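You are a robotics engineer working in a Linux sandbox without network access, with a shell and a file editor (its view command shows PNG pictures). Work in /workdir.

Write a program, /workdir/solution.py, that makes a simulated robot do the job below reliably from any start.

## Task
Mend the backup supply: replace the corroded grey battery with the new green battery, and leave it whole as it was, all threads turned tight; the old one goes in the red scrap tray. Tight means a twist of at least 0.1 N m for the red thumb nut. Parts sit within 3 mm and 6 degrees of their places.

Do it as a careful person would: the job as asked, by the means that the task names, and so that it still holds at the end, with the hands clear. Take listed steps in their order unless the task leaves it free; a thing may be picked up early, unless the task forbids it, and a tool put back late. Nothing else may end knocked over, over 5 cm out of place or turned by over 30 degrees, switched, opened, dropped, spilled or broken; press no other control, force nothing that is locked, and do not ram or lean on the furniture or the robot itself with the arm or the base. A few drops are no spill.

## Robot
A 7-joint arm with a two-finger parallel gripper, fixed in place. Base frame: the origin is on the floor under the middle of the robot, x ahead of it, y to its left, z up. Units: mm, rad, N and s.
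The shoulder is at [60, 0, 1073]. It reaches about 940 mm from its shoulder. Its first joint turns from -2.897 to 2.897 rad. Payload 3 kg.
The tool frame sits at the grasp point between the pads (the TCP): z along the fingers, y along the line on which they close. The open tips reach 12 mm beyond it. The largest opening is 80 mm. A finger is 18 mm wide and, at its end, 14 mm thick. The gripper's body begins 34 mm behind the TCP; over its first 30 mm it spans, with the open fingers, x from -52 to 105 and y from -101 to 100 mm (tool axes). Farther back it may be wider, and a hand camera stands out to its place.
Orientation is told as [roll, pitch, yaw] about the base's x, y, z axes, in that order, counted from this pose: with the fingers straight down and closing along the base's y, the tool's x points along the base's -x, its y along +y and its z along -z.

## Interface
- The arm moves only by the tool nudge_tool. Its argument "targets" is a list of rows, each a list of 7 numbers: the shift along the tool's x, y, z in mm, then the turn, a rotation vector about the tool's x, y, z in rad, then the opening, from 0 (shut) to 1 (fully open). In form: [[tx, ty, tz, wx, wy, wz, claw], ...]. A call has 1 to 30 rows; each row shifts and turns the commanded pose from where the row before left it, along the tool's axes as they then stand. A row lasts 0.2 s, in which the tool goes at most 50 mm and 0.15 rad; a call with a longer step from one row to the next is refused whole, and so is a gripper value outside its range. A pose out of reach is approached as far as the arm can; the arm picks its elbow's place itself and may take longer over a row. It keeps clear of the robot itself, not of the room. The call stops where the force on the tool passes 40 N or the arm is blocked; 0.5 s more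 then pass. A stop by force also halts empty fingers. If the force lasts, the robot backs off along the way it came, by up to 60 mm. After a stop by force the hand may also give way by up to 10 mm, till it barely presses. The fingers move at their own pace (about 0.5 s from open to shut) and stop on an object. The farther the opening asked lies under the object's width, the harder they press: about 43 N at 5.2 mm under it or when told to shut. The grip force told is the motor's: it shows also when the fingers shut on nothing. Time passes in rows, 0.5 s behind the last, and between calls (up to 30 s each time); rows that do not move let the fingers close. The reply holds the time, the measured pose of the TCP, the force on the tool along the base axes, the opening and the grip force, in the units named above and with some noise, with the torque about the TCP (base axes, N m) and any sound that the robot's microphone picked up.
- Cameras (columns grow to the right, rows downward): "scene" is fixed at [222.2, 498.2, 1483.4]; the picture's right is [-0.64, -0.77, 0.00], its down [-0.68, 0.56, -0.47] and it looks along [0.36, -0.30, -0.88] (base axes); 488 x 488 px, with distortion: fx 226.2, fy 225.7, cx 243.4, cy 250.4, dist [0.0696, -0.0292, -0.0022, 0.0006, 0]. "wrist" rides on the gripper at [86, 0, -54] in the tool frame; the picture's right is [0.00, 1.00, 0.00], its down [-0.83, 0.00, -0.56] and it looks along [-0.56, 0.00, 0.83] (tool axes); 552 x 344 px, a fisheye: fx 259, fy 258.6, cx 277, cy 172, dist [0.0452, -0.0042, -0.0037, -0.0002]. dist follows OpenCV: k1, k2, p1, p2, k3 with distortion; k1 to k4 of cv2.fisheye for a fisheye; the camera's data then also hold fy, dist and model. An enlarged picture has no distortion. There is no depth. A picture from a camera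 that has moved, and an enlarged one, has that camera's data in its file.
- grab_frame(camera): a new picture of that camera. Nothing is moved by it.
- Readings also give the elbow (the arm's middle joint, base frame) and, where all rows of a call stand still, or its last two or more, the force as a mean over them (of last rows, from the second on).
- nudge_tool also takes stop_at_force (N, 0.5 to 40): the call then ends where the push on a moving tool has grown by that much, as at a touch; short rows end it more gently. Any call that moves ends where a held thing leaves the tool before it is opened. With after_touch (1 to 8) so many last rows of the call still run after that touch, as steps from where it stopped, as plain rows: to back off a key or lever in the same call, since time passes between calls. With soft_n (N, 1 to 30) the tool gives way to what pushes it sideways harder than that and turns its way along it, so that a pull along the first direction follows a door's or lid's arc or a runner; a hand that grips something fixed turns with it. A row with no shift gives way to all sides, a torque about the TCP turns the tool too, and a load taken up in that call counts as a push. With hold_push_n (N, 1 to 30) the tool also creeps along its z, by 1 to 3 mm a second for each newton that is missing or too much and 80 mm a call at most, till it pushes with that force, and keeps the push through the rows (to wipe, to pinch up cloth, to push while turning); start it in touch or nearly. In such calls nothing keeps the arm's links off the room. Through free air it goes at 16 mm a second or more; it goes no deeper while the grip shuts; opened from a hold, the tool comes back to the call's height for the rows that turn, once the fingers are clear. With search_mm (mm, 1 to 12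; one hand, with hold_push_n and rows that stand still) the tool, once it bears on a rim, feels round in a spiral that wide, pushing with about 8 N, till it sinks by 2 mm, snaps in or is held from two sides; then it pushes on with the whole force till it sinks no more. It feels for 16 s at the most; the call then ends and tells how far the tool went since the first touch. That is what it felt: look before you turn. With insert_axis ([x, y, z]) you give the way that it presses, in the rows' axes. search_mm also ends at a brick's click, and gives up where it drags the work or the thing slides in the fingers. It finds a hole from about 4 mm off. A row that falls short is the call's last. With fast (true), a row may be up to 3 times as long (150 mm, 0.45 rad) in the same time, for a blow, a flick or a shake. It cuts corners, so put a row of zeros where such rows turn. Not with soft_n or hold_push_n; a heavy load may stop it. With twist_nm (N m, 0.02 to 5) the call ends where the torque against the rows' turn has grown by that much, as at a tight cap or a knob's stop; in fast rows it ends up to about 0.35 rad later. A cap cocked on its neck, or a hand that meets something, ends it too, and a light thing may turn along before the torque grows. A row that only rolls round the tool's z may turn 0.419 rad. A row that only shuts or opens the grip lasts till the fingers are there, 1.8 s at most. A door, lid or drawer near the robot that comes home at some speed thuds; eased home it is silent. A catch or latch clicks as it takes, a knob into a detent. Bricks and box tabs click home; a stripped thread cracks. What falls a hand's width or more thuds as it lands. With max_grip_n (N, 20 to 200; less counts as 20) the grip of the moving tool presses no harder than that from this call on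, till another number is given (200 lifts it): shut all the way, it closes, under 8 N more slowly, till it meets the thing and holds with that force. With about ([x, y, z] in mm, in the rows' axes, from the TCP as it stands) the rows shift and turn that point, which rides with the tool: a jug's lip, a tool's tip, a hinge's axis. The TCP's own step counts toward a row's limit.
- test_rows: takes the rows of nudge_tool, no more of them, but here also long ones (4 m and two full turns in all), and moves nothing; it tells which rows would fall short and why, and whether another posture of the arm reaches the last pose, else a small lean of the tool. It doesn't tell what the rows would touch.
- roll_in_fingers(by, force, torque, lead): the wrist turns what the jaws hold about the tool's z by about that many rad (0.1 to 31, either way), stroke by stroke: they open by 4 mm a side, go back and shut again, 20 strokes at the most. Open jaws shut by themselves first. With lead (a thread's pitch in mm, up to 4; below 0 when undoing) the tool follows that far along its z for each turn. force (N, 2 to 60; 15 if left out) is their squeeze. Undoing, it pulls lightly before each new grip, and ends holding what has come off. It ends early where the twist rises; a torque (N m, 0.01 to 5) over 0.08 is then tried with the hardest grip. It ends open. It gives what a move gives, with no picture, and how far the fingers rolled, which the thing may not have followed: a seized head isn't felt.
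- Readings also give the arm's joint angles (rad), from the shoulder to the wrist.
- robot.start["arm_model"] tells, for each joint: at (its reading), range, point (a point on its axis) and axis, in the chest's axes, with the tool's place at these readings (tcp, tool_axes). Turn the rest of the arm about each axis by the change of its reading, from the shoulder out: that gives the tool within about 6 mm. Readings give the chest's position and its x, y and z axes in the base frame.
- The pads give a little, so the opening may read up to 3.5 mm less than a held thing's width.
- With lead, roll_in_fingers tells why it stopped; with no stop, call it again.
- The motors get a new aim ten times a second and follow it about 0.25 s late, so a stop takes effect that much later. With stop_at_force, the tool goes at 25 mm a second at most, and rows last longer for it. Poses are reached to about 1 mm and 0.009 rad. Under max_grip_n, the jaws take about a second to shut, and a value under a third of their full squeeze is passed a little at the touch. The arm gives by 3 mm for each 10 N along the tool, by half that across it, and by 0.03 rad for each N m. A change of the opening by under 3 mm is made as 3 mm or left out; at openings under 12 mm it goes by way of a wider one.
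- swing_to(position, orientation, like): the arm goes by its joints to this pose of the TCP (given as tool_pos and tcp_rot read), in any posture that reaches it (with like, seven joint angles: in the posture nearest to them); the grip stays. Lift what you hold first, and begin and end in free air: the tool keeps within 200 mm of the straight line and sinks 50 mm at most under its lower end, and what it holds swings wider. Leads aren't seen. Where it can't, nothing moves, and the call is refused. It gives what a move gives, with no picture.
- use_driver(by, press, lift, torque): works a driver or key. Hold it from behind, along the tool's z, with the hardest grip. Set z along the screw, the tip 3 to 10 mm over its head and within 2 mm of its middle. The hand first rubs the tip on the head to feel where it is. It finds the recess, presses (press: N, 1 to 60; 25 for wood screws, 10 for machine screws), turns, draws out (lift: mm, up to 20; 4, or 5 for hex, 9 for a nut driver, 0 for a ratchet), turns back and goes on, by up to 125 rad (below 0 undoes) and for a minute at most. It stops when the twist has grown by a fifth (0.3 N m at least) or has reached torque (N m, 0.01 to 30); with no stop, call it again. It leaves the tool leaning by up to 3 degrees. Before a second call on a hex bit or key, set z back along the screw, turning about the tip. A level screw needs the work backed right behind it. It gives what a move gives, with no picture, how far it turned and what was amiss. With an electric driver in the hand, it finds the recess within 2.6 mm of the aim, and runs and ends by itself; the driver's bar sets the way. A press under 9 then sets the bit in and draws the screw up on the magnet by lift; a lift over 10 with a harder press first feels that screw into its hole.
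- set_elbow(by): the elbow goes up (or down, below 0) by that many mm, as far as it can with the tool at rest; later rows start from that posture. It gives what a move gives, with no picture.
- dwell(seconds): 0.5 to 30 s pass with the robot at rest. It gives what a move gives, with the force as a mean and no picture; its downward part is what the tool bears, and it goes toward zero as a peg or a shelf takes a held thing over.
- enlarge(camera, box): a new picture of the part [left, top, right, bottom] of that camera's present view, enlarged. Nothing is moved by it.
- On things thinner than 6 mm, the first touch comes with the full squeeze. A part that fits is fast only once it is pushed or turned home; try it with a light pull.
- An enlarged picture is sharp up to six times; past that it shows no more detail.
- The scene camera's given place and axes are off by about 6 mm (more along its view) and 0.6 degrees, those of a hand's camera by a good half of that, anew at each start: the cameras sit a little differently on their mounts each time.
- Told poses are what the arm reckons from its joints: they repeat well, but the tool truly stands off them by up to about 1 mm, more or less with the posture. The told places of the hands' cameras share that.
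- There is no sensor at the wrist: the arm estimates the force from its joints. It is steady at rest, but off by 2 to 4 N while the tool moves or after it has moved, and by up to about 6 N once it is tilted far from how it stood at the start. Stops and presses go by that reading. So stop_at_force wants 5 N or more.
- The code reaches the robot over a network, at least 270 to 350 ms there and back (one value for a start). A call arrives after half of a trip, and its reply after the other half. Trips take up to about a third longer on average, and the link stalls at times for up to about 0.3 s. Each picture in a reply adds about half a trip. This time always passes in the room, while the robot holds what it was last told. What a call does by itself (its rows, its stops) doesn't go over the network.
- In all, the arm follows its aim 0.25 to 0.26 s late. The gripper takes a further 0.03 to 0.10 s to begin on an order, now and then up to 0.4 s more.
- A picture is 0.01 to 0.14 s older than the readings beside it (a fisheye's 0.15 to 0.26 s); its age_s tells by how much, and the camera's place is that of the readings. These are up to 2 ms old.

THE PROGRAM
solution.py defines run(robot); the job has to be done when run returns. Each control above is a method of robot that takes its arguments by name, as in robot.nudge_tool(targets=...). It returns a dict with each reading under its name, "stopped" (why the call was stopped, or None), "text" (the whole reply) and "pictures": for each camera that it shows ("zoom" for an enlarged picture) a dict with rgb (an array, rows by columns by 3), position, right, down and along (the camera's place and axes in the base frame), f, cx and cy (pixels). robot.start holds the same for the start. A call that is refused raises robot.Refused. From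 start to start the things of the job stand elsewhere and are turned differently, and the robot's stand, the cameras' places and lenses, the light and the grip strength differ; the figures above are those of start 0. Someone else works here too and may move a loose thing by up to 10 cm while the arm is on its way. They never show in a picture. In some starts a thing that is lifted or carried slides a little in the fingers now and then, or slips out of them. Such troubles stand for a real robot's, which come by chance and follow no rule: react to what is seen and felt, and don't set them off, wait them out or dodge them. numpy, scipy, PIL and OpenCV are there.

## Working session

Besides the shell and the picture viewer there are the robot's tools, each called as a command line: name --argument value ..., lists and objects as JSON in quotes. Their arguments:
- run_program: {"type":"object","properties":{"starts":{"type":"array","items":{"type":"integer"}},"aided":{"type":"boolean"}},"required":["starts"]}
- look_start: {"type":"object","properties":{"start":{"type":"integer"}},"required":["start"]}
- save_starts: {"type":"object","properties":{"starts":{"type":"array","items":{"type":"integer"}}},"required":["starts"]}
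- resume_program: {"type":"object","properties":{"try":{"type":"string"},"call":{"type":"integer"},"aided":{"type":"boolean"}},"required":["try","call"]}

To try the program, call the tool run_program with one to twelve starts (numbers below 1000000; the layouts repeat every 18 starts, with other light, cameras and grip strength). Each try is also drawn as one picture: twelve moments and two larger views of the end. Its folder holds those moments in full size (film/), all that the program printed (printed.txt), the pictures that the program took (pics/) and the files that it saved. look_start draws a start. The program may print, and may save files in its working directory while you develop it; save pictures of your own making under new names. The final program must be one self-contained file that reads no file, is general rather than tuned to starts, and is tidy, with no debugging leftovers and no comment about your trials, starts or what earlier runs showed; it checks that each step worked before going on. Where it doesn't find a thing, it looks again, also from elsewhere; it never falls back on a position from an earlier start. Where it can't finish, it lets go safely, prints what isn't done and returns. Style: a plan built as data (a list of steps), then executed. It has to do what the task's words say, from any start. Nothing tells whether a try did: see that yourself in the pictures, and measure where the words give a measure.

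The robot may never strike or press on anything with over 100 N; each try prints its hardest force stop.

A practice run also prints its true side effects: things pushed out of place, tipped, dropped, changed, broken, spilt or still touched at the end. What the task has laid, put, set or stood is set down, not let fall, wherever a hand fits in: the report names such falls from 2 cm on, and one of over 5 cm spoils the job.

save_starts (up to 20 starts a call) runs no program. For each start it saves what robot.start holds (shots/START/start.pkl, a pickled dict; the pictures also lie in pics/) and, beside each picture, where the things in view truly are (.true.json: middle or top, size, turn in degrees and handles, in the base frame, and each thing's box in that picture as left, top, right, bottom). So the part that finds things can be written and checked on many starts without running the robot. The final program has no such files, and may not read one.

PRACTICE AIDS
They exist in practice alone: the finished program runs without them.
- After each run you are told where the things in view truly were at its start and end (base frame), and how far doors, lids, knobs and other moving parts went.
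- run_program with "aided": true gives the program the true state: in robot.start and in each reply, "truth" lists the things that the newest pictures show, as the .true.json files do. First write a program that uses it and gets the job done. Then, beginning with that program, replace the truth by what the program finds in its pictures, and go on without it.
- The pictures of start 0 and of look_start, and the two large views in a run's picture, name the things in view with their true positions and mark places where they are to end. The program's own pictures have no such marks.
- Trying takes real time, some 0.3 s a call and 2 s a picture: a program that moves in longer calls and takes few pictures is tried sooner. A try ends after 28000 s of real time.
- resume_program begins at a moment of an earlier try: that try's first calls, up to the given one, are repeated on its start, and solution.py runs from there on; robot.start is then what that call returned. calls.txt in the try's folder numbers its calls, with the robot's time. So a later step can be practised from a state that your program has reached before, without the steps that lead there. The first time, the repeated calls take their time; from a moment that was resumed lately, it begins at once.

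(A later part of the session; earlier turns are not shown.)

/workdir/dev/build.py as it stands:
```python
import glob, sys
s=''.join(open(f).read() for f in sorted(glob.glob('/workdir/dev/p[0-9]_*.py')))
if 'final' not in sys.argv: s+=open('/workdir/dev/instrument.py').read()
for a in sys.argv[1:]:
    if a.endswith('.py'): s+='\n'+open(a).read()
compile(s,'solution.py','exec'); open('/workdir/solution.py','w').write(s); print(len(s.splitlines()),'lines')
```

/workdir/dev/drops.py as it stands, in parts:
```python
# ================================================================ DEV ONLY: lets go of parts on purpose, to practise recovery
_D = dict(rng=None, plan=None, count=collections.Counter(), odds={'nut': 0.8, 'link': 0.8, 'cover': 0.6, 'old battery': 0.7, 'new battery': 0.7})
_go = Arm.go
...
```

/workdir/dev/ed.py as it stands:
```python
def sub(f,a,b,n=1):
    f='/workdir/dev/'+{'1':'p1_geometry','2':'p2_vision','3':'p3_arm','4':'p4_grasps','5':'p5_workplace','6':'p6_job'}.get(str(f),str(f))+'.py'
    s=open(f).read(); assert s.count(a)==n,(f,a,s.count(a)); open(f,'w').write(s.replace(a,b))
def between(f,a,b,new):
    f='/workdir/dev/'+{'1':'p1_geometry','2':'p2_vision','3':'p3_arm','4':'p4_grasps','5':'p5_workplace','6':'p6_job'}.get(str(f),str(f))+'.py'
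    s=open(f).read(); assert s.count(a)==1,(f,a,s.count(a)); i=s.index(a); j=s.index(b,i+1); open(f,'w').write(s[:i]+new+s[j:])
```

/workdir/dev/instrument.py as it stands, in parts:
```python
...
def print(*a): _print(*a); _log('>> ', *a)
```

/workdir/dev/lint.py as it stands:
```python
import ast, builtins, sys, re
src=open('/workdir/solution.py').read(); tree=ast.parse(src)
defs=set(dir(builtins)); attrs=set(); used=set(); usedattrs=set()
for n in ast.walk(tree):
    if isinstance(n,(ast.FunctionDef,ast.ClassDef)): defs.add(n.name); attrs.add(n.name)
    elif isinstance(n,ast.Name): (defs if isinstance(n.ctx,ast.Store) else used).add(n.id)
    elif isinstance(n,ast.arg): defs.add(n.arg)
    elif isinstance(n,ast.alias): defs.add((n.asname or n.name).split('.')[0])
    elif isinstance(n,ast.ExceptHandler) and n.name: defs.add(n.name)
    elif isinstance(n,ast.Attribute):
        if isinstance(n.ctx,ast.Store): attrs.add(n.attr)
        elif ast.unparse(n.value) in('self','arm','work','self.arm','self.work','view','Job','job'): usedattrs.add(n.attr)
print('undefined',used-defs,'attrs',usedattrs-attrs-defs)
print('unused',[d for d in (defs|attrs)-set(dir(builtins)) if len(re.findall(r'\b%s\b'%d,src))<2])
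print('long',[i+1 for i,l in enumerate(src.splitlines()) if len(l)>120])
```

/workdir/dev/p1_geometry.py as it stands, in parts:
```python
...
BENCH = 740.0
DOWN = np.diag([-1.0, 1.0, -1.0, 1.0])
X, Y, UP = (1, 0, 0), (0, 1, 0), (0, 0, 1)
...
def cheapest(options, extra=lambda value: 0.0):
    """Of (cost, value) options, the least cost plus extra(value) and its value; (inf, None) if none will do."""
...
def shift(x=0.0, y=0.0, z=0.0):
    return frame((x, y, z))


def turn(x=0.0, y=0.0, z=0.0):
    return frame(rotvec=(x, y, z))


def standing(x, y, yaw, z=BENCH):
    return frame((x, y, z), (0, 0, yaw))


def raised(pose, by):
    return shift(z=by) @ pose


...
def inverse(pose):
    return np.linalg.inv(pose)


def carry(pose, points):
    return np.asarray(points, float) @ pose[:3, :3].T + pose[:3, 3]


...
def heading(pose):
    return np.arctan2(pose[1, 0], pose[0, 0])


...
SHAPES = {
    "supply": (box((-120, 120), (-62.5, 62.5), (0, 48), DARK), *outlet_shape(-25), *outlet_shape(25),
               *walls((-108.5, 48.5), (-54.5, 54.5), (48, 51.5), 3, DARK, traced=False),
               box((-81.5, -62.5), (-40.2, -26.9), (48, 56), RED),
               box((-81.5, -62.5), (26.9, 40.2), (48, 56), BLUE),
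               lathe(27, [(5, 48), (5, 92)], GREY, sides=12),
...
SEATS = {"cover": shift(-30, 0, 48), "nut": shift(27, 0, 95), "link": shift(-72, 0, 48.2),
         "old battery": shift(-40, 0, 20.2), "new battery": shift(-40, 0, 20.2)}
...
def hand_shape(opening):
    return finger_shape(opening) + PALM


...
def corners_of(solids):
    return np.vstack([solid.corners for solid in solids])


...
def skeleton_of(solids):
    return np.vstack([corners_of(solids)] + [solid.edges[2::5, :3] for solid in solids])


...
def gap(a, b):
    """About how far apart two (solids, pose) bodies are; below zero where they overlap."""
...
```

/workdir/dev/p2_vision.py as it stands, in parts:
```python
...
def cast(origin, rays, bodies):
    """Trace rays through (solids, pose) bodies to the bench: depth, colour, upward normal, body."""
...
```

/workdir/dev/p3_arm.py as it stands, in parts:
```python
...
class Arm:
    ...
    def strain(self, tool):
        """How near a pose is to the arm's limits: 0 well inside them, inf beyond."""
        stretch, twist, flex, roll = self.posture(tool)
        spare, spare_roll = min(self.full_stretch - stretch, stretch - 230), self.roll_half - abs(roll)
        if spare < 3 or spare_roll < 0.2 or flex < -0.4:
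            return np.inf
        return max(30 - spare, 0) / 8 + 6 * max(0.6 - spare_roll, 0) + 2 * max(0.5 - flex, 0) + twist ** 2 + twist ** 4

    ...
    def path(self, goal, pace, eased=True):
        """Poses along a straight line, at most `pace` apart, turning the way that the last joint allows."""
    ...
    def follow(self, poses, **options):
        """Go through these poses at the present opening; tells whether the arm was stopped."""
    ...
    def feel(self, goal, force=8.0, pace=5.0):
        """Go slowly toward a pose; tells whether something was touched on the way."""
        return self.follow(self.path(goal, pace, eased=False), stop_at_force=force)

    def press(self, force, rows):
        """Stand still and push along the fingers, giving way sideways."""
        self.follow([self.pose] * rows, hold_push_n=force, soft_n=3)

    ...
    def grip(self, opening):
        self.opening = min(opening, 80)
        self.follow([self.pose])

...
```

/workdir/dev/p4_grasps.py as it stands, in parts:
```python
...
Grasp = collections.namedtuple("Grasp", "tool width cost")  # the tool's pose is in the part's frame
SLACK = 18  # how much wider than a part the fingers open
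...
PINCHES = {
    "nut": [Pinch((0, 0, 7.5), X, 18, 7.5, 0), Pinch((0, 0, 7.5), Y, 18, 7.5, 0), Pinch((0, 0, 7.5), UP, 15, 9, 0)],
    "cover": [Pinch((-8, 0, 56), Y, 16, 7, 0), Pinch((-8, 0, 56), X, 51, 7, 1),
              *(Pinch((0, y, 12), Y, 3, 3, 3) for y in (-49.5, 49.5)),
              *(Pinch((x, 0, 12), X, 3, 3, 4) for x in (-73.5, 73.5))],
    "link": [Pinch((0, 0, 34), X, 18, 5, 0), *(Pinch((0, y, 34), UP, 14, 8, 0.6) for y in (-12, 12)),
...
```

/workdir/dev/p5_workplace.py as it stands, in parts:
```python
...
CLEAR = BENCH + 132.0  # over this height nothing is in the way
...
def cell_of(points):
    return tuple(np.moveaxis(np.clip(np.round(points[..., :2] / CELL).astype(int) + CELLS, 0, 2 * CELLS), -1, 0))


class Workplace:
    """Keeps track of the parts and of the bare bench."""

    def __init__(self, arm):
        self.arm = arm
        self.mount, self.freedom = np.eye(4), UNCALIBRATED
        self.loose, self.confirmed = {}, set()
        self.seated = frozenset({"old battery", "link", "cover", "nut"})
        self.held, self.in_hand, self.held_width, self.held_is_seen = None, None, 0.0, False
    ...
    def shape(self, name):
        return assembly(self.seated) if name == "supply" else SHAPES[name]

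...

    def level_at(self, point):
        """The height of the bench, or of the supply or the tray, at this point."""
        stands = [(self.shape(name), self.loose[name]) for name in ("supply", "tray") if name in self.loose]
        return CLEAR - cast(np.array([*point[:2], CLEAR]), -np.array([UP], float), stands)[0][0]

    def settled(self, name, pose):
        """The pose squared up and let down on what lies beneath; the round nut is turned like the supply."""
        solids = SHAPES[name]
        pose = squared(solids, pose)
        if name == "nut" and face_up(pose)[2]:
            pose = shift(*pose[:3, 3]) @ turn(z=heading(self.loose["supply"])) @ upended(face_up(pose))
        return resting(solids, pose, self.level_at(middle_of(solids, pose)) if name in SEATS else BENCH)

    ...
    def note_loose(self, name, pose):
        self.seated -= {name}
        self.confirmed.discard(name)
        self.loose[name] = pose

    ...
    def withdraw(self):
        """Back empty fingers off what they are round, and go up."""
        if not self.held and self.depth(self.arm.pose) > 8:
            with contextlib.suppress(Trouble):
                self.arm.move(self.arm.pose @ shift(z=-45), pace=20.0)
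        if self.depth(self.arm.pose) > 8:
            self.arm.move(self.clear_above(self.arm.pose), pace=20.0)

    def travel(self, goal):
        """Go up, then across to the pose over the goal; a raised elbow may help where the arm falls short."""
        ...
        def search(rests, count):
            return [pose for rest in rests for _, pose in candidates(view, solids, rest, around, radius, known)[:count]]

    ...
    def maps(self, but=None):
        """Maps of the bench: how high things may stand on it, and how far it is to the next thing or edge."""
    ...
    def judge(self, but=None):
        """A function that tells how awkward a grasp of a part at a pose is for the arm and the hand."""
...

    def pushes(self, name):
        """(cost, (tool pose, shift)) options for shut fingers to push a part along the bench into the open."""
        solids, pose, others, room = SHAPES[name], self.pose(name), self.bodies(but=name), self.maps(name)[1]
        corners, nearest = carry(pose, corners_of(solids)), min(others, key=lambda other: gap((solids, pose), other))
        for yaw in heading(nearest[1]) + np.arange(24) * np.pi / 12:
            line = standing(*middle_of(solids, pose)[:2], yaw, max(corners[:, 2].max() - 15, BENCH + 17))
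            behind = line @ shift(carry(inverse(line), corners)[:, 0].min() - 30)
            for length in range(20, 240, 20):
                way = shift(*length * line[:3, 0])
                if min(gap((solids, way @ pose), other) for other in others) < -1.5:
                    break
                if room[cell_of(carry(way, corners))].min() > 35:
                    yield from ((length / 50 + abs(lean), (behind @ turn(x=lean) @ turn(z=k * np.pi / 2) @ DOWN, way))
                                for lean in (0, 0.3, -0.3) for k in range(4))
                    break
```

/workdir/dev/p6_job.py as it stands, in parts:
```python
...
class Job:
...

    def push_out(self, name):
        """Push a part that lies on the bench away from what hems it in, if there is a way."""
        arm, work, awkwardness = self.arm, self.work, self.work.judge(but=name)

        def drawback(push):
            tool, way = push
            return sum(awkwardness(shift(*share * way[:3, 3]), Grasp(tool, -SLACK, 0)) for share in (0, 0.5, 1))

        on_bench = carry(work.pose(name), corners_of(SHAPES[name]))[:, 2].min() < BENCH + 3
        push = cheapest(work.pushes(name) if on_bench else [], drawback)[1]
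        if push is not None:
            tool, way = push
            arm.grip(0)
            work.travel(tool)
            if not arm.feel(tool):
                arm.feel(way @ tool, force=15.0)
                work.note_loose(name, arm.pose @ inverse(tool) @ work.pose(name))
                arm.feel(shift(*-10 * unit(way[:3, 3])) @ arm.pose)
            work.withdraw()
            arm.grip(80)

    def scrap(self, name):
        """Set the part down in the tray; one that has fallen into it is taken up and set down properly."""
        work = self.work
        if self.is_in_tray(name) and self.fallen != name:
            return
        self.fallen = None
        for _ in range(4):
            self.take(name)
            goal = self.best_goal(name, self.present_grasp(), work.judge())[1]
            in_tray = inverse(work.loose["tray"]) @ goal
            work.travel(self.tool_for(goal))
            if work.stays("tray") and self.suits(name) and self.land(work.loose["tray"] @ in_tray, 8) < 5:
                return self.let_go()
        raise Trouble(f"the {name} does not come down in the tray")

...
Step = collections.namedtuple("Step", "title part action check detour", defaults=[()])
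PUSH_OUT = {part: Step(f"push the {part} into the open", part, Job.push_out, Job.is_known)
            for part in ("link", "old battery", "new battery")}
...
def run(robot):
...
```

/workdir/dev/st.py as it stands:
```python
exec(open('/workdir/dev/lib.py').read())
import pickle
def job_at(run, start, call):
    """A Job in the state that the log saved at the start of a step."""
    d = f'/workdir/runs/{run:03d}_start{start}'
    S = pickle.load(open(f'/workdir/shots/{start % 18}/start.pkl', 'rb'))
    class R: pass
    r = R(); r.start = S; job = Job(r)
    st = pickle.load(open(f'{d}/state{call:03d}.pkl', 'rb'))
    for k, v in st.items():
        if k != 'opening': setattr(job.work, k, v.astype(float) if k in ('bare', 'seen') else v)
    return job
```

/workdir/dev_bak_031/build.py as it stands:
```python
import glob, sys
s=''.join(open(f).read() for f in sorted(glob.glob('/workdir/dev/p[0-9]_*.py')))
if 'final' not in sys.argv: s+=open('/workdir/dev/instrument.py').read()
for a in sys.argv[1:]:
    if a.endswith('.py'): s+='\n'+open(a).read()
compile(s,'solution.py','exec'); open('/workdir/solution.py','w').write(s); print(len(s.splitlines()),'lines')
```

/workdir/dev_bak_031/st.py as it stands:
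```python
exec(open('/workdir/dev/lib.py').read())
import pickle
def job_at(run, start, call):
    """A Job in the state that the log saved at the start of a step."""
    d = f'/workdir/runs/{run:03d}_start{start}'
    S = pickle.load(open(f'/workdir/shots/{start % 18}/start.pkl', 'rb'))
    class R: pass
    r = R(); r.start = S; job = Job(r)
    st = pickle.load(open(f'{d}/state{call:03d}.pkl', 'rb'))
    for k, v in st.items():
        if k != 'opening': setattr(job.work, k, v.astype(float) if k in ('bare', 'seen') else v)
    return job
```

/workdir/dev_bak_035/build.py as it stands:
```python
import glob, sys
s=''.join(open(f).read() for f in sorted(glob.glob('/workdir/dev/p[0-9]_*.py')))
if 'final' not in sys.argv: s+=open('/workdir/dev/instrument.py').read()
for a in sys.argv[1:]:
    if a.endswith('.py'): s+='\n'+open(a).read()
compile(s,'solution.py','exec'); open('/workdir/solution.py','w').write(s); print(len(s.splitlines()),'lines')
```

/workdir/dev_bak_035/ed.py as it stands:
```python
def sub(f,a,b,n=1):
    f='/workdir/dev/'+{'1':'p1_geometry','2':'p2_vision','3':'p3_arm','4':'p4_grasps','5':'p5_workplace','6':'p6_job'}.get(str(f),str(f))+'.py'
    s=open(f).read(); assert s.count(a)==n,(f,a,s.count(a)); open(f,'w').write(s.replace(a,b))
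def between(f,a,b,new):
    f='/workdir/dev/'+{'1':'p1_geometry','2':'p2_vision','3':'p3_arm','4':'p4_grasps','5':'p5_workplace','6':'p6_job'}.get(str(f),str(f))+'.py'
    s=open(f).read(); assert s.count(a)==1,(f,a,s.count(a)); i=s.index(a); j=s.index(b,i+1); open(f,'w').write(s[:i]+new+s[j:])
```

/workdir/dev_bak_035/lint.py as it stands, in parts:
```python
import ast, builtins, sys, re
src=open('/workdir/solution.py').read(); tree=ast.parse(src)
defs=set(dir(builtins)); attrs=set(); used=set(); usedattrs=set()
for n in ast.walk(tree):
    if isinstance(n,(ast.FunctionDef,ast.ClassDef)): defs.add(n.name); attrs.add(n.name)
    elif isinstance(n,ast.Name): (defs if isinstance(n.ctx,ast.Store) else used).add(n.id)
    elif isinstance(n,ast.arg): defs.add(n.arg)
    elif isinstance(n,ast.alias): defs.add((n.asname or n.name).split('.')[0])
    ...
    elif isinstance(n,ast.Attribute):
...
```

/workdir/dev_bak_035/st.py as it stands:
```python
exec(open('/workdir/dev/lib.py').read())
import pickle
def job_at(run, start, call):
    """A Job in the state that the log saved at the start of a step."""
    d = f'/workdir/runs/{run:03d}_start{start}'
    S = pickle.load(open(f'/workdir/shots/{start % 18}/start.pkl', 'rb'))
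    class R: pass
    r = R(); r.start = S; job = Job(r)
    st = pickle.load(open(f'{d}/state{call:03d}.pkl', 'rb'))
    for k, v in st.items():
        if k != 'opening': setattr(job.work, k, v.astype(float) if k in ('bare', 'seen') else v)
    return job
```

```bash
cd /workdir && cat > /tmp/q.py <<'EOF'
exec(open('/workdir/dev/st.py').read())
import time,glob
job=job_at(35,72,86); w=job.work; name='link'; S=inverse(w.loose['supply'])
print(np.round(w.loose['supply'][:3,3]),np.degrees(heading(w.loose['supply'])),np.round(w.loose['link'][:3,3]),np.degrees(heading(S@w.loose['link'])))
aw=w.judge(but=name)
for c,(tool,way) in w.pushes(name):
    if abs(tool[2,2])<0.99: continue
    print('%.1f'%c,np.round((S@tool)[:2,3]),np.round(S[:2,:3]@way[:3,3]),np.round(S[:2,:3]@tool[:3,0],1),['%.1f'%aw(shift(*s*way[:3,3]),Grasp(tool,-SLACK,0)) for s in (0,.5,1)],'strain',['%.1f'%w.arm.strain(shift(*s*way[:3,3])@tool) for s in (0,1)],'gap %.1f'%gap((hand_shape(0),tool),(w.shape('supply'),w.loose['supply'])))
roof,room=w.maps(name)
im=np.dstack([np.clip(roof-BENCH,0,255),np.clip(room*2,0,255),255*(room>0)]).astype(np.uint8); im[cell_of(carry(w.loose['link'],corners_of(SHAPES['link'])))]=255
cv2.imwrite('/workdir/pics/m.png',cv2.resize(im[100:220,30:190],None,fx=5,fy=5,interpolation=0))
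EOF
python3 /tmp/q.py
```

```text
[617. 304. 740.] -85.34208748583133 [578. 440. 740.] 1.5713927903226543
1.6 [-104.  -87.] [-40.  69.] [ 0.5 -0.9] ['inf', 'inf', 'inf'] strain ['0.0', '0.0'] gap -4.1
1.6 [-104.  -87.] [-40.  69.] [0.9 0.5] ['inf', 'inf', '2.8'] strain ['0.0', '0.0'] gap -1.0
1.6 [-104.  -87.] [-40.  69.] [-0.5  0.9] ['inf', 'inf', 'inf'] strain ['0.0', '0.0'] gap -4.1
1.6 [-104.  -87.] [-40.  69.] [-0.9 -0.5] ['inf', 'inf', '3.4'] strain ['1.2', '1.2'] gap -1.0
1.2 [-93. -73.] [-42.  42.] [ 0.7 -0.7] ['inf', 'inf', 'inf'] strain ['0.0', '0.0'] gap -12.2
1.2 [-93. -73.] [-42.  42.] [0.7 0.7] ['inf', 'inf', 'inf'] strain ['0.0', '0.0'] gap -10.1
1.2 [-93. -73.] [-42.  42.] [-0.7  0.7] ['inf', 'inf', 'inf'] strain ['1.6', '1.5'] gap -12.2
1.2 [-93. -73.] [-42.  42.] [-0.7 -0.7] ['inf', 'inf', 'inf'] strain ['0.0', '0.0'] gap -9.2
0.8 [-89. -56.] [-35.  20.] [ 0.9 -0.5] ['inf', 'inf', 'inf'] strain ['0.0', '0.0'] gap -22.1
0.8 [-89. -56.] [-35.  20.] [0.5 0.9] ['inf', 'inf', 'inf'] strain ['0.0', '0.0'] gap -20.8
0.8 [-89. -56.] [-35.  20.] [-0.9  0.5] ['inf', 'inf', 'inf'] strain ['inf', 'inf'] gap -20.6
0.8 [-89. -56.] [-35.  20.] [-0.5 -0.9] ['inf', 'inf', 'inf'] strain ['0.0', '0.0'] gap -20.8
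0.8 [-91. -40.] [-39.  10.] [ 1.  -0.3] ['inf', 'inf', 'inf'] strain ['0.0', '0.0'] gap -22.2
0.8 [-91. -40.] [-39.  10.] [0.3 1. ] ['inf', 'inf', 'inf'] strain ['0.0', '0.0'] gap -21.4
0.8 [-91. -40.] [-39.  10.] [-1.   0.3] ['inf', 'inf', 'inf'] strain ['inf', 'inf'] gap -22.9
0.8 [-91. -40.] [-39.  10.] [-0.3 -1. ] ['inf', 'inf', 'inf'] strain ['0.0', '0.0'] gap -22.9
0.8 [-99. -27.] [-40.   0.] [ 1. -0.] ['inf', 'inf', '2.3'] strain ['0.0', '0.0'] gap -21.4
0.8 [-99. -27.] [-40.   0.] [0. 1.] ['inf', 'inf', 'inf'] strain ['0.0', '0.0'] gap -22.9
0.8 [-99. -27.] [-40.   0.] [-1.  0.] ['inf', 'inf', 'inf'] strain ['inf', 'inf'] gap -22.9
0.8 [-99. -27.] [-40.   0.] [-0. -1.] ['inf', 'inf', 'inf'] strain ['0.0', '0.0'] gap -22.1
0.8 [-93. -15.] [-39. -10.] [1.  0.3] ['inf', 'inf', 'inf'] strain ['0.0', '0.0'] gap -22.7
0.8 [-93. -15.] [-39. -10.] [-0.3  1. ] ['inf', 'inf', 'inf'] strain ['0.0', '0.0'] gap -22.9
0.8 [-93. -15.] [-39. -10.] [-1.  -0.3] ['inf', 'inf', 'inf'] strain ['2.3', 'inf'] gap -22.9
0.8 [-93. -15.] [-39. -10.] [ 0.3 -1. ] ['inf', 'inf', 'inf'] strain ['0.0', '0.0'] gap -22.9
0.8 [-90.   1.] [-35. -20.] [0.9 0.5] ['inf', 'inf', 'inf'] strain ['0.0', '0.0'] gap -22.9
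0.8 [-90.   1.] [-35. -20.] [-0.5  0.9] ['inf', 'inf', 'inf'] strain ['0.5', '0.1'] gap -22.9
0.8 [-90.   1.] [-35. -20.] [-0.9 -0.5] ['inf', 'inf', 'inf'] strain ['0.7', '1.0'] gap -22.9
0.8 [-90.   1.] [-35. -20.] [ 0.5 -0.9] ['inf', 'inf', 'inf'] strain ['0.0', '0.0'] gap -22.9
1.2 [-94.  17.] [-42. -42.] [0.7 0.7] ['inf', 'inf', 'inf'] strain ['0.0', '0.0'] gap -22.9
1.2 [-94.  17.] [-42. -42.] [-0.7  0.7] ['inf', 'inf', 'inf'] strain ['2.1', '1.6'] gap -22.9
1.2 [-94.  17.] [-42. -42.] [-0.7 -0.7] ['inf', 'inf', 'inf'] strain ['0.0', '0.0'] gap -22.9
1.2 [-94.  17.] [-42. -42.] [ 0.7 -0.7] ['inf', 'inf', 'inf'] strain ['0.0', '0.0'] gap -22.1
3.2 [-105.   31.] [ -80. -139.] [0.5 0.9] ['inf', 'inf', '0.0'] strain ['0.0', '0.0'] gap -22.9
3.2 [-105.   31.] [ -80. -139.] [-0.9  0.5] ['inf', 'inf', '2.3'] strain ['inf', '2.3'] gap -22.9
3.2 [-105.   31.] [ -80. -139.] [-0.5 -0.9] ['inf', '2.4', '0.0'] strain ['0.0', '0.0'] gap -22.1
3.2 [-105.   31.] [ -80. -139.] [ 0.9 -0.5] ['inf', 'inf', '0.0'] strain ['0.0', '0.0'] gap -21.4
```

View /workdir/pics/m.png

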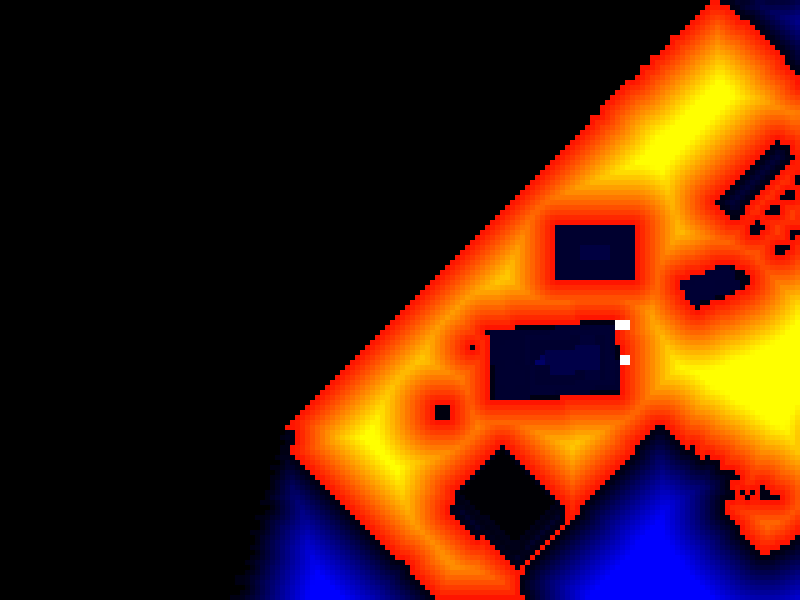

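```bash
cd /workdir && cat > /tmp/e3.py <<'EOF'
exec(open('/workdir/dev/ed.py').read())
s=open('/workdir/dev/p5_workplace.py').read(); open('/tmp/pushes.txt','w').write(s[s.index("\n    def pushes("):])
s=s[:s.index("\n    def pushes(")]
open('/workdir/dev/p5_workplace.py','w').write(s)
between(6,'''    def push_out(self, name):
''','''    def scrap(self, name):
''','''    def drag_out(self, name):
        """Press shut fingers on a part that lies on the bench, and drag it away from what hems it in."""
        arm, work, solids, pose = self.arm, self.work, SHAPES[name], self.work.pose(name)
        room, awkwardness, outline = work.maps(name)[1], work.judge(name), carry(pose, skeleton_of(solids))
        ways = [shift(*carry(turn(z=k * np.pi / 12), (40, 0, 0))) for k in range(24)]
        way = max(ways, key=lambda way: np.sqrt(room[cell_of(carry(way, outline))]).mean())
        x, y = carry(pose, PINCHES[name][0].centre)[:2]
        top = height_at((x, y), [(solids, pose)])
        tools = [(0.0, standing(x, y, heading(pose) + k * np.pi / 6, top + 12) @ DOWN) for k in range(12)]
        tool = cheapest(tools, lambda tool: sum(awkwardness(at, Grasp(tool, -SLACK, 0)) for at in (shift(), way)))[1]
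        if tool is not None and outline[:, 2].min() < BENCH + 3:
            arm.grip(0)
            work.travel(tool)
            if not arm.feel(raised(tool, 8)) and arm.feel(raised(tool, -6), force=6.0, pace=1.5):
                arm.press(12, 5)
                arm.follow(arm.path(way @ arm.pose, pace=3.0), hold_push_n=12)
                work.note_loose(name, way @ pose)
            work.withdraw()
            arm.grip(80)

''')
sub(6,'''PUSH_OUT = {part: Step(f"push the {part} into the open", part, Job.push_out, Job.is_known)''','''DRAG_OUT = {part: Step(f"drag the {part} into the open", part, Job.drag_out, Job.is_known)''')
sub(6,'PUSH_OUT','DRAG_OUT',4)
between(5,'''    def level_at(self''','''    def settled(self''','''    def level_at(self, point):
        """The height of the bench, or of the supply or the tray, at this point."""
        stands = [name for name in ("supply", "tray") if name in self.loose]
        return height_at(point, [(self.shape(name), self.loose[name]) for name in stands])

''')
sub(5,'''class Workplace:''','''def height_at(point, bodies):
    return CLEAR - cast(np.array([*point[:2], CLEAR]), -np.array([UP], float), bodies)[0][0]


class Workplace:''')
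EOF
python3 /tmp/e3.py; python3 dev/build.py final; python3 dev/lint.py; python3 dev/build.py dev/drops_wall.py; timeout 280 python3 dev/fake.py 3 2>&1 | tail -15
```

```text
1701 lines
undefined set() attrs set()
unused []
long []
1809 lines
FELL link 27.519747466747276
Tried to pull out the link, but the part has slipped out of the fingers.
Tried to pull out the link, but the fingers cannot get at the link.
Tried to pull out the link, but the fingers cannot get at the link.
Tried to pull out the link, but the fingers cannot get at the link.
Tried to pull out the link, but the fingers cannot get at the link.
Tried to pull out the link, but the fingers cannot get at the link.
Not done: pull out the link; put the old battery in the tray; put the new battery in; plug the link in; put the cover on; turn the thumb nut on tight; make sure of the old battery in the tray; take the hand clear.
3 calls 82 cpu 40 {'cover': np.float64(341.6), 'nut': np.float64(258.4), 'link': np.float64(110.1), 'old battery': np.float64(0.0), 'new battery': np.float64(235.2)} -1.0 {'nut': 1, 'cover': 1, 'link': 1}
```

run_program --starts '[80,81]' --aided true

```text
start 80: the program ran to its end; ended at 1067 s after 332 calls; force stops 0; side effects: none; picture: runs/036_start80/film.png
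truly, at the start (base frame, mm): small backup supply middle [554.0, -141.0, 791.0], turned -109.0 degrees; new green battery middle [558.0, 97.0, 766.0], turned 149.0 degrees; battery cover middle [563.0, -113.0, 820.0], turned -109.0 degrees; red thumb nut middle [545.0, -167.0, 842.0], turned -109.0 degrees; red scrap tray top [630.0, -430.0, 744.0], turned 90.0 degrees; blue key switch middle [530.0, 295.0, 752.0], turned -90.0 degrees; green play keycap middle [595.0, 295.0, 745.0], turned -90.0 degrees; red key switch middle [530.0, 340.0, 752.0], turned -90.0 degrees; grey skip keycap middle [595.0, 340.0, 745.0], turned -90.0 degrees; plain silver knob middle [655.0, 295.0, 748.0], turned -90.0 degrees; yellow key switch middle [530.0, 385.0, 752.0], turned -90.0 degrees; gold thumb nut middle [655.0, 340.0, 747.0], turned -90.0 degrees; white back keycap middle [595.0, 385.0, 745.0], turned -90.0 degrees; brown key switch middle [530.0, 430.0, 752.0], turned -90.0 degrees
truly, at the end (base frame, mm): small backup supply middle [553.0, -141.0, 791.0], turned -109.0 degrees; battery cover middle [563.0, -113.0, 820.0], turned -109.0 degrees; red thumb nut middle [544.0, -167.0, 842.0], turned -148.0 degrees; corroded grey battery middle [631.0, -431.0, 770.0], turned 180.0 degrees; red scrap tray top [630.0, -430.0, 744.0], turned 90.0 degrees; leaflet middle [853.0, -112.0, 873.0], turned -96.0 degrees; red scrap tray middle [630.0, -430.0, 752.0], turned -90.0 degrees
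Tried to pull out the link, but the part has slipped out of the fingers.
Tried to put the old battery in the tray, but the part has slipped out of the fingers.
Tried to put the old battery in the tray, but the fingers cannot get at the old battery.
Tried to put the new battery in, but the part has slipped out of the fingers.
Done: the new battery is in, the supply is closed, and the old battery is in the scrap tray.

start 81: the program ran to its end; ended at 1155 s after 365 calls; force stops 0; side effects: none; picture: runs/036_start81/film.png
truly, at the start (base frame, mm): small backup supply middle [158.0, 471.0, 791.0], turned 6.0 degrees; new green battery middle [224.0, 693.0, 766.0], turned 24.0 degrees; battery cover middle [128.0, 467.0, 820.0], turned 6.0 degrees; red thumb nut middle [185.0, 474.0, 842.0], turned 6.0 degrees; red scrap tray top [380.0, 680.0, 744.0], turned 180.0 degrees
truly, at the end (base frame, mm): small backup supply middle [158.0, 470.0, 791.0], turned 6.0 degrees; battery cover middle [128.0, 467.0, 820.0], turned 6.0 degrees; red thumb nut middle [185.0, 472.0, 842.0], turned 27.0 degrees; corroded grey battery middle [381.0, 681.0, 770.0], turned 60.0 degrees; red scrap tray top [380.0, 680.0, 744.0], turned 180.0 degrees; red scrap tray middle [380.0, 680.0, 752.0], turned 0.0 degrees
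Tried to pull out the link, but the part has slipped out of the fingers.
Tried to pull out the link, but the fingers cannot get at the link.
Tried to put the old battery in the tray, but the part has slipped out of the fingers.
Tried to put the old battery in the tray, but the fingers cannot get at the old battery.
Tried to put the new battery in, but the part has slipped out of the fingers.
Tried to put the new battery in, but the fingers cannot get at the new battery.
Tried to put the new battery in, but the part has slipped out of the fingers.
Done: the new battery is in, the supply is closed, and the old battery is in the scrap tray.
```

```bash
cd /workdir && ls runs | tail -3 && for s in 80 81; do echo "--- $s"; grep -n "DROP\|^>>\|^== drag" runs/036_start$s/log.txt | cut -c1-170; done; awk '/^== drag/{f=1;n=0} f&&n<13{print substr($0,1,230);n++}' runs/036_start81/log.txt | grep -v "^$" | head -45
```

```text
035_start79
036_start80
036_start81
--- 80
128:>>  DROP link by the supply wall 0 at [133.9 -24.4 27.8|-0.0 -0.0 -179.8]
134:>>  Tried to pull out the link, but the part has slipped out of the fingers.
239:>>  DROP old battery by the supply wall 3 at [-54.0 -88.1 21.6|0.0 0.3 -179.8]
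245:>>  Tried to put the old battery in the tray, but the part has slipped out of the fingers.
256:>>  Tried to put the old battery in the tray, but the fingers cannot get at the old battery.
257:== drag the old battery into the open (call 145, t 517.7)
325:>>  DROP new battery by the tray wall 3 at [-28.4 -109.7 3.4|0.1 -0.0 -179.4]
331:>>  Tried to put the new battery in, but the part has slipped out of the fingers.
518:>>  Done: the new battery is in, the supply is closed, and the old battery is in the scrap tray.
--- 81
133:>>  DROP link by the supply wall 2 at [-135.3 -29.3 27.0|0.0 0.4 -179.8]
139:>>  Tried to pull out the link, but the part has slipped out of the fingers.
156:>>  Tried to pull out the link, but the fingers cannot get at the link.
157:== drag the link into the open (call 94, t 355.6)
225:>>  DROP old battery by the supply wall 1 at [50.5 89.7 21.4|-0.2 0.0 179.9]
231:>>  Tried to put the old battery in the tray, but the part has slipped out of the fingers.
240:>>  Tried to put the old battery in the tray, but the fingers cannot get at the old battery.
241:== drag the old battery into the open (call 154, t 487.2)
321:>>  DROP new battery by the supply wall 1 at [29.0 91.6 21.4|-0.0 0.0 -179.9]
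327:>>  Tried to put the new battery in, but the part has slipped out of the fingers.
343:>>  Tried to put the new battery in, but the fingers cannot get at the new battery.
344:== drag the new battery into the open (call 220, t 645.6)
376:>>  Tried to put the new battery in, but the part has slipped out of the fingers.
557:>>  Done: the new battery is in, the supply is closed, and the old battery is in the scrap tray.
== drag the link into the open (call 94, t 355.6)
  #95 t359.5 nudge {'n': 1, 'sum': [0.0, -0.0, 0.0, 0.0, 0.0, 0.0], 'o': 0} -> [29.8, 377.4, 959.4] [0.0, 0.0, 1.648] F[2.7, -0.8, -0.6] M[-0.01, 0.4, -0.06] w0.0 j357 [0.42, 0.22, -0.16]  {'mean force': [2.64, -0.8, -0.66]}
  #96 t360.6 set_e {'by': 150} -> [29.8, 377.4, 959.4] [0.0, 0.0, 1.648] F[2.5, -0.8, -0.6] M[0.04, 0.39, -0.08] w0.0 j357 [0.42, 0.22, -0.16]  
  #97 t365.1 nudge {'n': 18, 'sum': [-42.92, -38.78, 75.9, 0.0, 0.0, -1.62], 'o': 0} -> [22.6, 441.9, 884.4] [0.0, -0.009, -3.007] F[1.2, -0.9, 0.0] M[0.13, 0.21, -0.03] w0.0 j357 [0.34, -0.01, -1.62]  
  #98 t366.2 set_e {'by': 150} -> [22.5, 441.8, 884.4] [0.0, -0.007, -3.007] F[1.2, -1.1, 0.1] M[0.16, 0.22, -0.03] w0.0 j357 [0.34, -0.01, -1.61]  
  #99 t370.5 nudge {'stop_at_force': 8.0, 'n': 17, 'sum': [1.25, 0.16, 83.4, 0.0, 0.01, 0.01], 'o': 0} -> [24.1, 441.8, 800.6] [-0.003, 0.004, -3.016] F[2.4, 0.5, 0.9] M[0.01, 0.43, 0.03] w0.0 j357 [0.2, -0.21, -1.46]  
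  #100 t372.7 nudge {'stop_at_force': 6.0, 'n': 10, 'sum': [-0.67, -0.03, 13.6, -0.0, -0.0, -0.0], 'o': 0} -> [23.9, 441.9, 793.2] [-0.003, 0.004, -3.018] F[1.7, -0.2, 0.5] M[0.12, 0.48, 0.1] w0.0 j357 [0.18, -0.23, -1.45] TOUCH 
  #101 t374.6 nudge {'hold_push_n': 12, 'soft_n': 3, 'n': 5, 'sum': [0.0, -0.0, 0.0, -0.0, -0.0, 0.0], 'o': 0} -> [24.0, 442.0, 793.0] [0.001, 0.0, -3.018] F[2.0, -1.3, 9.7] M[0.11, 0.4, 0.15] w0.0 j357 [0.19, -0.22, -1.45]  {'mea
  #102 t379.4 nudge {'hold_push_n': 12, 'n': 20, 'sum': [-39.69, -4.93, -0.0, 0.0, 0.0, 0.0], 'o': 0} -> [-13.9, 443.1, 793.5] [0.0, 0.003, -3.021] F[6.9, -0.3, 14.2] M[0.12, 0.25, 0.07] w0.0 j357 [0.2, -0.24, -1.35]  
  #103 t381.0 nudge {'n': 4, 'sum': [-0.0, 0.0, -45.0, -0.0, -0.0, -0.0], 'o': 0} -> [-16.3, 440.7, 833.1] [0.0, 0.005, -3.012] F[3.2, -0.4, 0.1] M[-0.11, 0.51, 0.05] w0.0 j357 [0.28, -0.16, -1.41]  
  #104 t382.7 nudge {'n': 4, 'sum': [0.25, -0.0, -50.44, -0.0, -0.0, -0.0], 'o': 0} -> [-16.2, 441.1, 884.3] [0.0, 0.005, -3.012] F[0.6, 0.4, -0.9] M[0.09, 0.18, -0.04] w0.0 j357 [0.33, -0.04, -1.49]  
  #105 t384.1 nudge {'n': 1, 'sum': [0.0, -0.0, 0.0, 0.0, -0.0, 0.0], 'o': 80} -> [-16.3, 441.2, 884.1] [0.001, 0.005, -3.012] F[0.5, 0.6, -1.0] M[0.1, 0.19, -0.05] w80.0 j357 [0.33, -0.05, -1.49]  {'mean force': [0.56, 0.47, -0.8
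  #106 t385.2 set_e {'by': 150} -> [-16.3, 441.2, 884.1] [0.0, 0.005, -3.012] F[0.6, 0.4, -0.9] M[0.1, 0.19, -0.05] w80.0 j357 [0.33, -0.05, -1.49]  
== drag the old battery into the open (call 154, t 487.2)
  #155 t492.3 nudge {'n': 1, 'sum': [0.0, -0.0, 0.0, -0.0, 0.0, -0.0], 'o': 0} -> [185.8, 515.5, 959.6] [0.003, 0.0, 1.332] F[-0.5, -0.9, -0.2] M[0.11, 0.12, -0.05] w0.0 j357 [0.01, 0.0, -0.0]  {'mean force': [-0.56, -0.88, -0.09]
  #156 t498.5 nudge {'n': 27, 'sum': [-14.81, -35.42, 76.1, 0.0, 0.0, -2.45], 'o': 0} -> [197.3, 564.0, 883.6] [0.004, -0.001, -2.505] F[0.4, 1.1, -0.2] M[-0.02, 0.26, 0.13] w0.0 j357 [0.21, -0.12, -2.36]  
  #157 t502.4 nudge {'stop_at_force': 8.0, 'n': 15, 'sum': [0.47, 0.28, 71.49, 0.0, 0.0, -0.0], 'o': 0} -> [197.4, 564.2, 811.8] [-0.003, 0.005, -2.507] F[0.2, 0.1, 0.6] M[0.11, 0.28, 0.15] w0.0 j357 [0.19, -0.19, -2.32]  
  #158 t504.7 nudge {'stop_at_force': 6.0, 'n': 10, 'sum': [0.19, 0.55, 13.68, -0.0, -0.01, -0.0], 'o': 0} -> [197.7, 563.7, 804.2] [-0.002, 0.005, -2.507] F[-0.2, 0.7, 1.0] M[0.01, 0.14, 0.16] w0.0 j357 [0.18, -0.19, -2.31] TOUCH
  #159 t506.6 nudge {'hold_push_n': 12, 'soft_n': 3, 'n': 5, 'sum': [-0.0, 0.0, 0.0, -0.0, 0.0, -0.0], 'o': 0} -> [198.1, 564.6, 804.1] [-0.003, 0.0, -2.501] F[-0.9, -1.6, 12.0] M[-0.15, 0.23, 0.11] w0.0 j357 [0.19, -0.19, -2.32] 
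  #160 t511.4 nudge {'hold_push_n': 12, 'n': 20, 'sum': [-5.77, -39.58, 0.12, -0.0, 0.0, -0.0], 'o': 0} -> [172.4, 592.3, 804.2] [0.0, 0.0, -2.504] F[3.6, -4.3, 12.5] M[0.04, 0.17, -0.03] w0.0 j357 [0.2, -0.21, -2.26]  
  #161 t513.1 nudge {'n': 4, 'sum': [0.0, 0.0, -45.0, 0.0, 0.0, -0.0], 'o': 0} -> [169.7, 592.2, 843.4] [0.0, 0.0, -2.503] F[1.5, -2.1, -1.1] M[0.19, 0.29, -0.06] w0.0 j357 [0.23, -0.19, -2.27]  
  #162 t514.7 nudge {'n': 4, 'sum': [0.0, 0.0, -40.1, 0.0, 0.0, -0.0], 'o': 0} -> [169.7, 592.2, 883.2] [0.0, 0.0, -2.504] F[1.2, -1.3, -2.9] M[0.18, 0.2, -0.1] w0.0 j357 [0.26, -0.16, -2.28]  
  #163 t516.2 nudge {'n': 1, 'sum': [0.0, 0.0, 0.0, 0.0, 0.0, -0.0], 'o': 80} -> [169.8, 592.3, 883.4] [0.0, 0.0, -2.504] F[1.1, -1.3, -2.8] M[0.17, 0.17, -0.08] w80.0 j357 [0.26, -0.16, -2.28]  {'mean force': [1.14, -1.26, -2.79]
  #164 t518.6 nudge {'n': 8, 'sum': [45.02, 18.95, -76.6, 0.0, 0.0, 0.69], 'o': 80} -> [220.5, 589.6, 960.4] [0.002, -0.007, 3.093] F[-1.0, 0.4, -2.0] M[-0.03, 0.09, 0.05] w80.0 j357 [0.18, -0.06, -1.74]  
  #165 picture 29 wrist
      match old battery reach 4.0 q 0.86 sups 86 [172.2 593.1 739.9|-0.0 -0.0 -173.3] moved 2.74 err -0.8 0.2 0.2 yaw -0.3 tilt 0 (0.0s)
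== drag the new battery into the open (call 220, t 645.6)
  #221 t650.0 nudge {'n': 1, 'sum': [0.0, 0.0, 0.0, -0.0, 0.0, -0.0], 'o': 0} -> [166.9, 514.6, 960.1] [-0.003, -0.003, 1.374] F[1.6, 0.3, 0.0] M[-0.01, 0.26, 0.06] w0.0 j357 [-0.2, 0.02, -0.02]  {'mean force': [1.65, 0.32, -0.08]
  #222 t652.8 nudge {'n': 9, 'sum': [-43.77, -15.59, 76.68, -0.0, 0.0, -0.81], 'o': 0} -> [175.7, 561.8, 883.4] [0.0, 0.005, 2.19] F[1.9, -0.8, 2.3] M[0.08, 0.48, 0.04] w0.0 j357 [-0.15, 0.08, -0.88]  
  #223 t656.6 nudge {'stop_at_force': 8.0, 'n': 15, 'sum': [0.05, -0.07, 71.23, -0.0, -0.0, 0.0], 'o': 0} -> [175.6, 562.0, 812.7] [0.0, -0.004, 2.185] F[1.6, -1.7, 1.5] M[0.18, 0.32, 0.07] w0.0 j357 [-0.13, 0.13, -0.91]  
  #224 t659.2 nudge {'stop_at_force': 6.0, 'n': 10, 'sum': [0.5, -0.03, 14.53, -0.0, 0.0, -0.0], 'o': 0} -> [175.5, 562.1, 804.3] [0.0, -0.004, 2.183] F[1.8, -2.4, 0.4] M[0.34, 0.3, 0.1] w0.0 j357 [-0.13, 0.14, -0.91] TOUCH 
  #225 t661.0 nudge {'hold_push_n': 12, 'soft_n': 3, 'n': 5, 'sum': [-0.0, 0.0, 0.0, -0.0, -0.0, 0.0], 'o': 0} -> [175.5, 562.3, 804.2] [-0.002, -0.004, 2.183] F[1.2, -4.2, 12.3] M[0.12, 0.28, 0.1] w0.0 j357 [-0.13, 0.13, -0.91]  
  #226 t665.9 nudge {'hold_push_n': 12, 'n': 20, 'sum': [-32.74, -22.99, 0.18, -0.0, 0.0, -0.0], 'o': 0} -> [176.4, 601.6, 804.1] [-0.002, -0.002, 2.183] F[-0.2, -3.4, 13.3] M[-0.2, 0.09, 0.02] w0.0 j357 [-0.12, 0.12, -0.88]  
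  #227 t667.5 nudge {'n': 4, 'sum': [0.0, 0.0, -45.0, -0.0, 0.0, 0.0], 'o': 0} -> [175.7, 601.5, 844.2] [0.0, 0.0, 2.185] F[1.6, 0.7, 0.4] M[-0.02, 0.34, -0.03] w0.0 j357 [-0.12, 0.1, -0.87]  
  #228 t669.0 nudge {'n': 3, 'sum': [-0.0, 0.0, -39.3, 0.0, 0.0, -0.0], 'o': 0} -> [175.6, 601.2, 883.1] [0.0, 0.0, 2.184] F[2.7, -2.3, -0.9] M[0.26, 0.49, 0.0] w0.0 j357 [-0.12, 0.08, -0.86]  
  #229 t670.4 nudge {'n': 1, 'sum': [0.0, 0.0, 0.0, 0.0, 0.0, -0.0], 'o': 80} -> [175.6, 601.3, 882.9] [0.002, 0.0, 2.184] F[2.7, -2.3, -1.1] M[0.28, 0.5, 0.01] w79.8 j357 [-0.12, 0.08, -0.86]  {'mean force': [2.73, -2.3, -0.93]}
  #230 t673.2 nudge {'n': 10, 'sum': [42.4, -23.67, -77.14, 0.0, 0.0, -0.9], 'o': 80} -> [225.8, 598.3, 960.0] [-0.002, 0.002, 3.08] F[0.6, 0.3, 0.7] M[-0.08, 0.22, 0.07] w79.8 j357 [-0.02, 0.01, -1.78]  
  #231 picture 39 wrist
      match new battery reach 4.0 q 0.85 sups 85 [176.7 601.4 740.0|0.0 -0.0 -174.6] moved 0.90 err -0.3 0.4 0.3 yaw 0.4 tilt 0 (0.0s)
```

```bash
cd /workdir && cat > /tmp/e4.py <<'EOF'
exec(open('/workdir/dev/ed.py').read())
between(6,'''DRAG_OUT = {''','''def run(robot)''','''DRAG = {part: Step(f"drag the {part} into the open", part, Job.drag_out, Job.is_known) for part in SEATS}
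COVER_OFF = Step("lift off the cover", "cover", Job.set_aside, Job.is_aside, [DRAG["cover"]])
COVER_ON = Step("put the cover on", "cover", Job.insert, Job.is_seated, [DRAG["cover"]])
FREE_NUT = Step("move the nut to where there is room", "nut", Job.move_away, Job.is_aside, [DRAG["nut"]])
PLAN = [
    Step("find the supply", "supply", Job.survey, Job.is_known),
    Step("find the new battery", "new battery", Job.locate, Job.is_known),
    Step("find the scrap tray", "tray", Job.locate, Job.is_known),
    Step("undo the thumb nut and set it aside", "nut", Job.set_aside, Job.is_aside, [DRAG["nut"], COVER_OFF]),
    COVER_OFF,
    Step("pull out the link", "link", Job.set_aside, Job.is_aside, [DRAG["link"]]),
    Step("put the old battery in the scrap tray", "old battery", Job.scrap, Job.is_seen_in_tray, [DRAG["old battery"]]),
    Step("put the new battery in", "new battery", Job.insert, Job.is_seated, [DRAG["new battery"]]),
    Step("plug the link in", "link", Job.plug_in, Job.is_snapped_in, [DRAG["link"]]),
    COVER_ON,
    Step("turn the thumb nut on tight", "nut", Job.screw_on, Job.is_seated, [COVER_OFF, FREE_NUT, COVER_ON]),
    Step("make sure of the old battery in the tray", "old battery", Job.scrap, Job.is_seen_in_tray),
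    Step("take the hand clear", "supply", Job.stand_clear, Job.is_known),
]


''')
EOF
python3 /tmp/e4.py; python3 dev/build.py final; python3 dev/lint.py
cat > /tmp/q.py <<'EOF'
import glob,re,collections,os
C=collections.Counter(); n=0; rows=[]
for d in sorted(glob.glob('/workdir/runs/0[1-9]*_start*')):
    if not os.path.exists(d+'/log.txt'): continue
    L=open(d+'/log.txt').read().splitlines(); n+=1; title=''
    for i,l in enumerate(L):
        if l.startswith('=='): title=l[3:].split(' (')[0]
        if l.startswith('!!') and 'slipped' in l:
            prev=L[max(0,i-6):i]
            if any('DROP' in p for p in prev): continue
            m=[re.search(r"'sum': \[([^\]]*)\].*?-> \[([^\]]*)\]",p) for p in prev]; m=[x for x in m if x]
            if m:
                s=[float(v) for v in m[-1][1].split(',')]; p=[float(v) for v in m[-1][2].split(',')]
                rows.append((d[-11:],title[:22],round(p[2]-740),round((s[0]**2+s[1]**2)**.5),round(s[2]))); C[title]+=1
print(n,'runs',C)
for r in rows: print(*r,sep=' | ')
EOF
python3 /tmp/q.py
```

```text
1700 lines
undefined set() attrs set()
unused []
long []
85 runs Counter({'put the new battery in': 8, 'put the cover on': 7, 'lift off the cover': 6, 'turn the thumb nut on tight': 6, 'plug the link in': 6, 'put the old battery in the scrap tray': 5, 'pull out the link': 2, 'undo the thumb nut and set it aside': 1})
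017_start16 | pull out the link | 49 | 2 | 119
027_start21 | lift off the cover | 190 | 0 | -68
027_start21 | put the cover on | 140 | 1 | -117
027_start23 | put the cover on | 120 | 1 | -116
027_start23 | turn the thumb nut on  | 148 | 177 | 0
027_start24 | put the new battery in | 181 | 132 | -1
027_start29 | put the new battery in | 128 | 46 | -107
027_start31 | put the cover on | 138 | 1 | -116
028_start37 | plug the link in | 171 | 429 | -1
028_start40 | put the old battery in | 160 | 58 | -101
028_start40 | put the new battery in | 99 | 24 | -115
028_start40 | plug the link in | 187 | 79 | -40
028_start40 | plug the link in | 154 | 94 | -67
028_start40 | plug the link in | 186 | 92 | 82
028_start42 | put the old battery in | 171 | 94 | -69
028_start42 | put the new battery in | 186 | 93 | -68
029_start45 | lift off the cover | 93 | 3 | 118
029_start45 | put the new battery in | 178 | 248 | -32
029_start49 | put the new battery in | 168 | 34 | -111
029_start51 | plug the link in | 170 | 68 | -94
031_start45 | undo the thumb nut and | 147 | 207 | 1
031_start49 | put the cover on | 161 | 50 | 113
031_start50 | turn the thumb nut on  | 135 | 1 | -115
032_start60 | put the cover on | 195 | 1 | -116
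032_start63 | lift off the cover | 126 | 0 | -16
032_start63 | lift off the cover | 183 | 1 | -70
032_start63 | lift off the cover | 195 | 0 | -68
032_start66 | put the old battery in | 132 | 28 | -92
032_start66 | put the cover on | 120 | 1 | -117
032_start66 | turn the thumb nut on  | 146 | 1 | -116
033_start71 | lift off the cover | 194 | 325 | 0
033_start71 | put the cover on | 165 | 0 | -116
035_start73 | pull out the link | 170 | 183 | 0
035_start73 | put the old battery in | 178 | 372 | 157
035_start73 | put the old battery in | 164 | 23 | -113
035_start73 | turn the thumb nut on  | 151 | 27 | -4
035_start73 | turn the thumb nut on  | 114 | 0 | -115
035_start73 | turn the thumb nut on  | 148 | 230 | -1
035_start74 | put the new battery in | 131 | 21 | -115
035_start74 | plug the link in | 88 | 73 | 99
036_start81 | put the new battery in | 122 | 23 | -113
```

```bash
cd /workdir && cp solution.py final_v2_candidate.py && sed -i "s/odds={'nut': 0.8, 'link': 0.8, 'cover': 0.6, 'old battery': 0.7, 'new battery': 0.7}/odds={'nut': 0.6, 'link': 0.7, 'cover': 0.9, 'old battery': 0.6, 'new battery': 0.6}/" dev/drops.py && python3 dev/build.py dev/drops.py
```

```text
1804 lines
```

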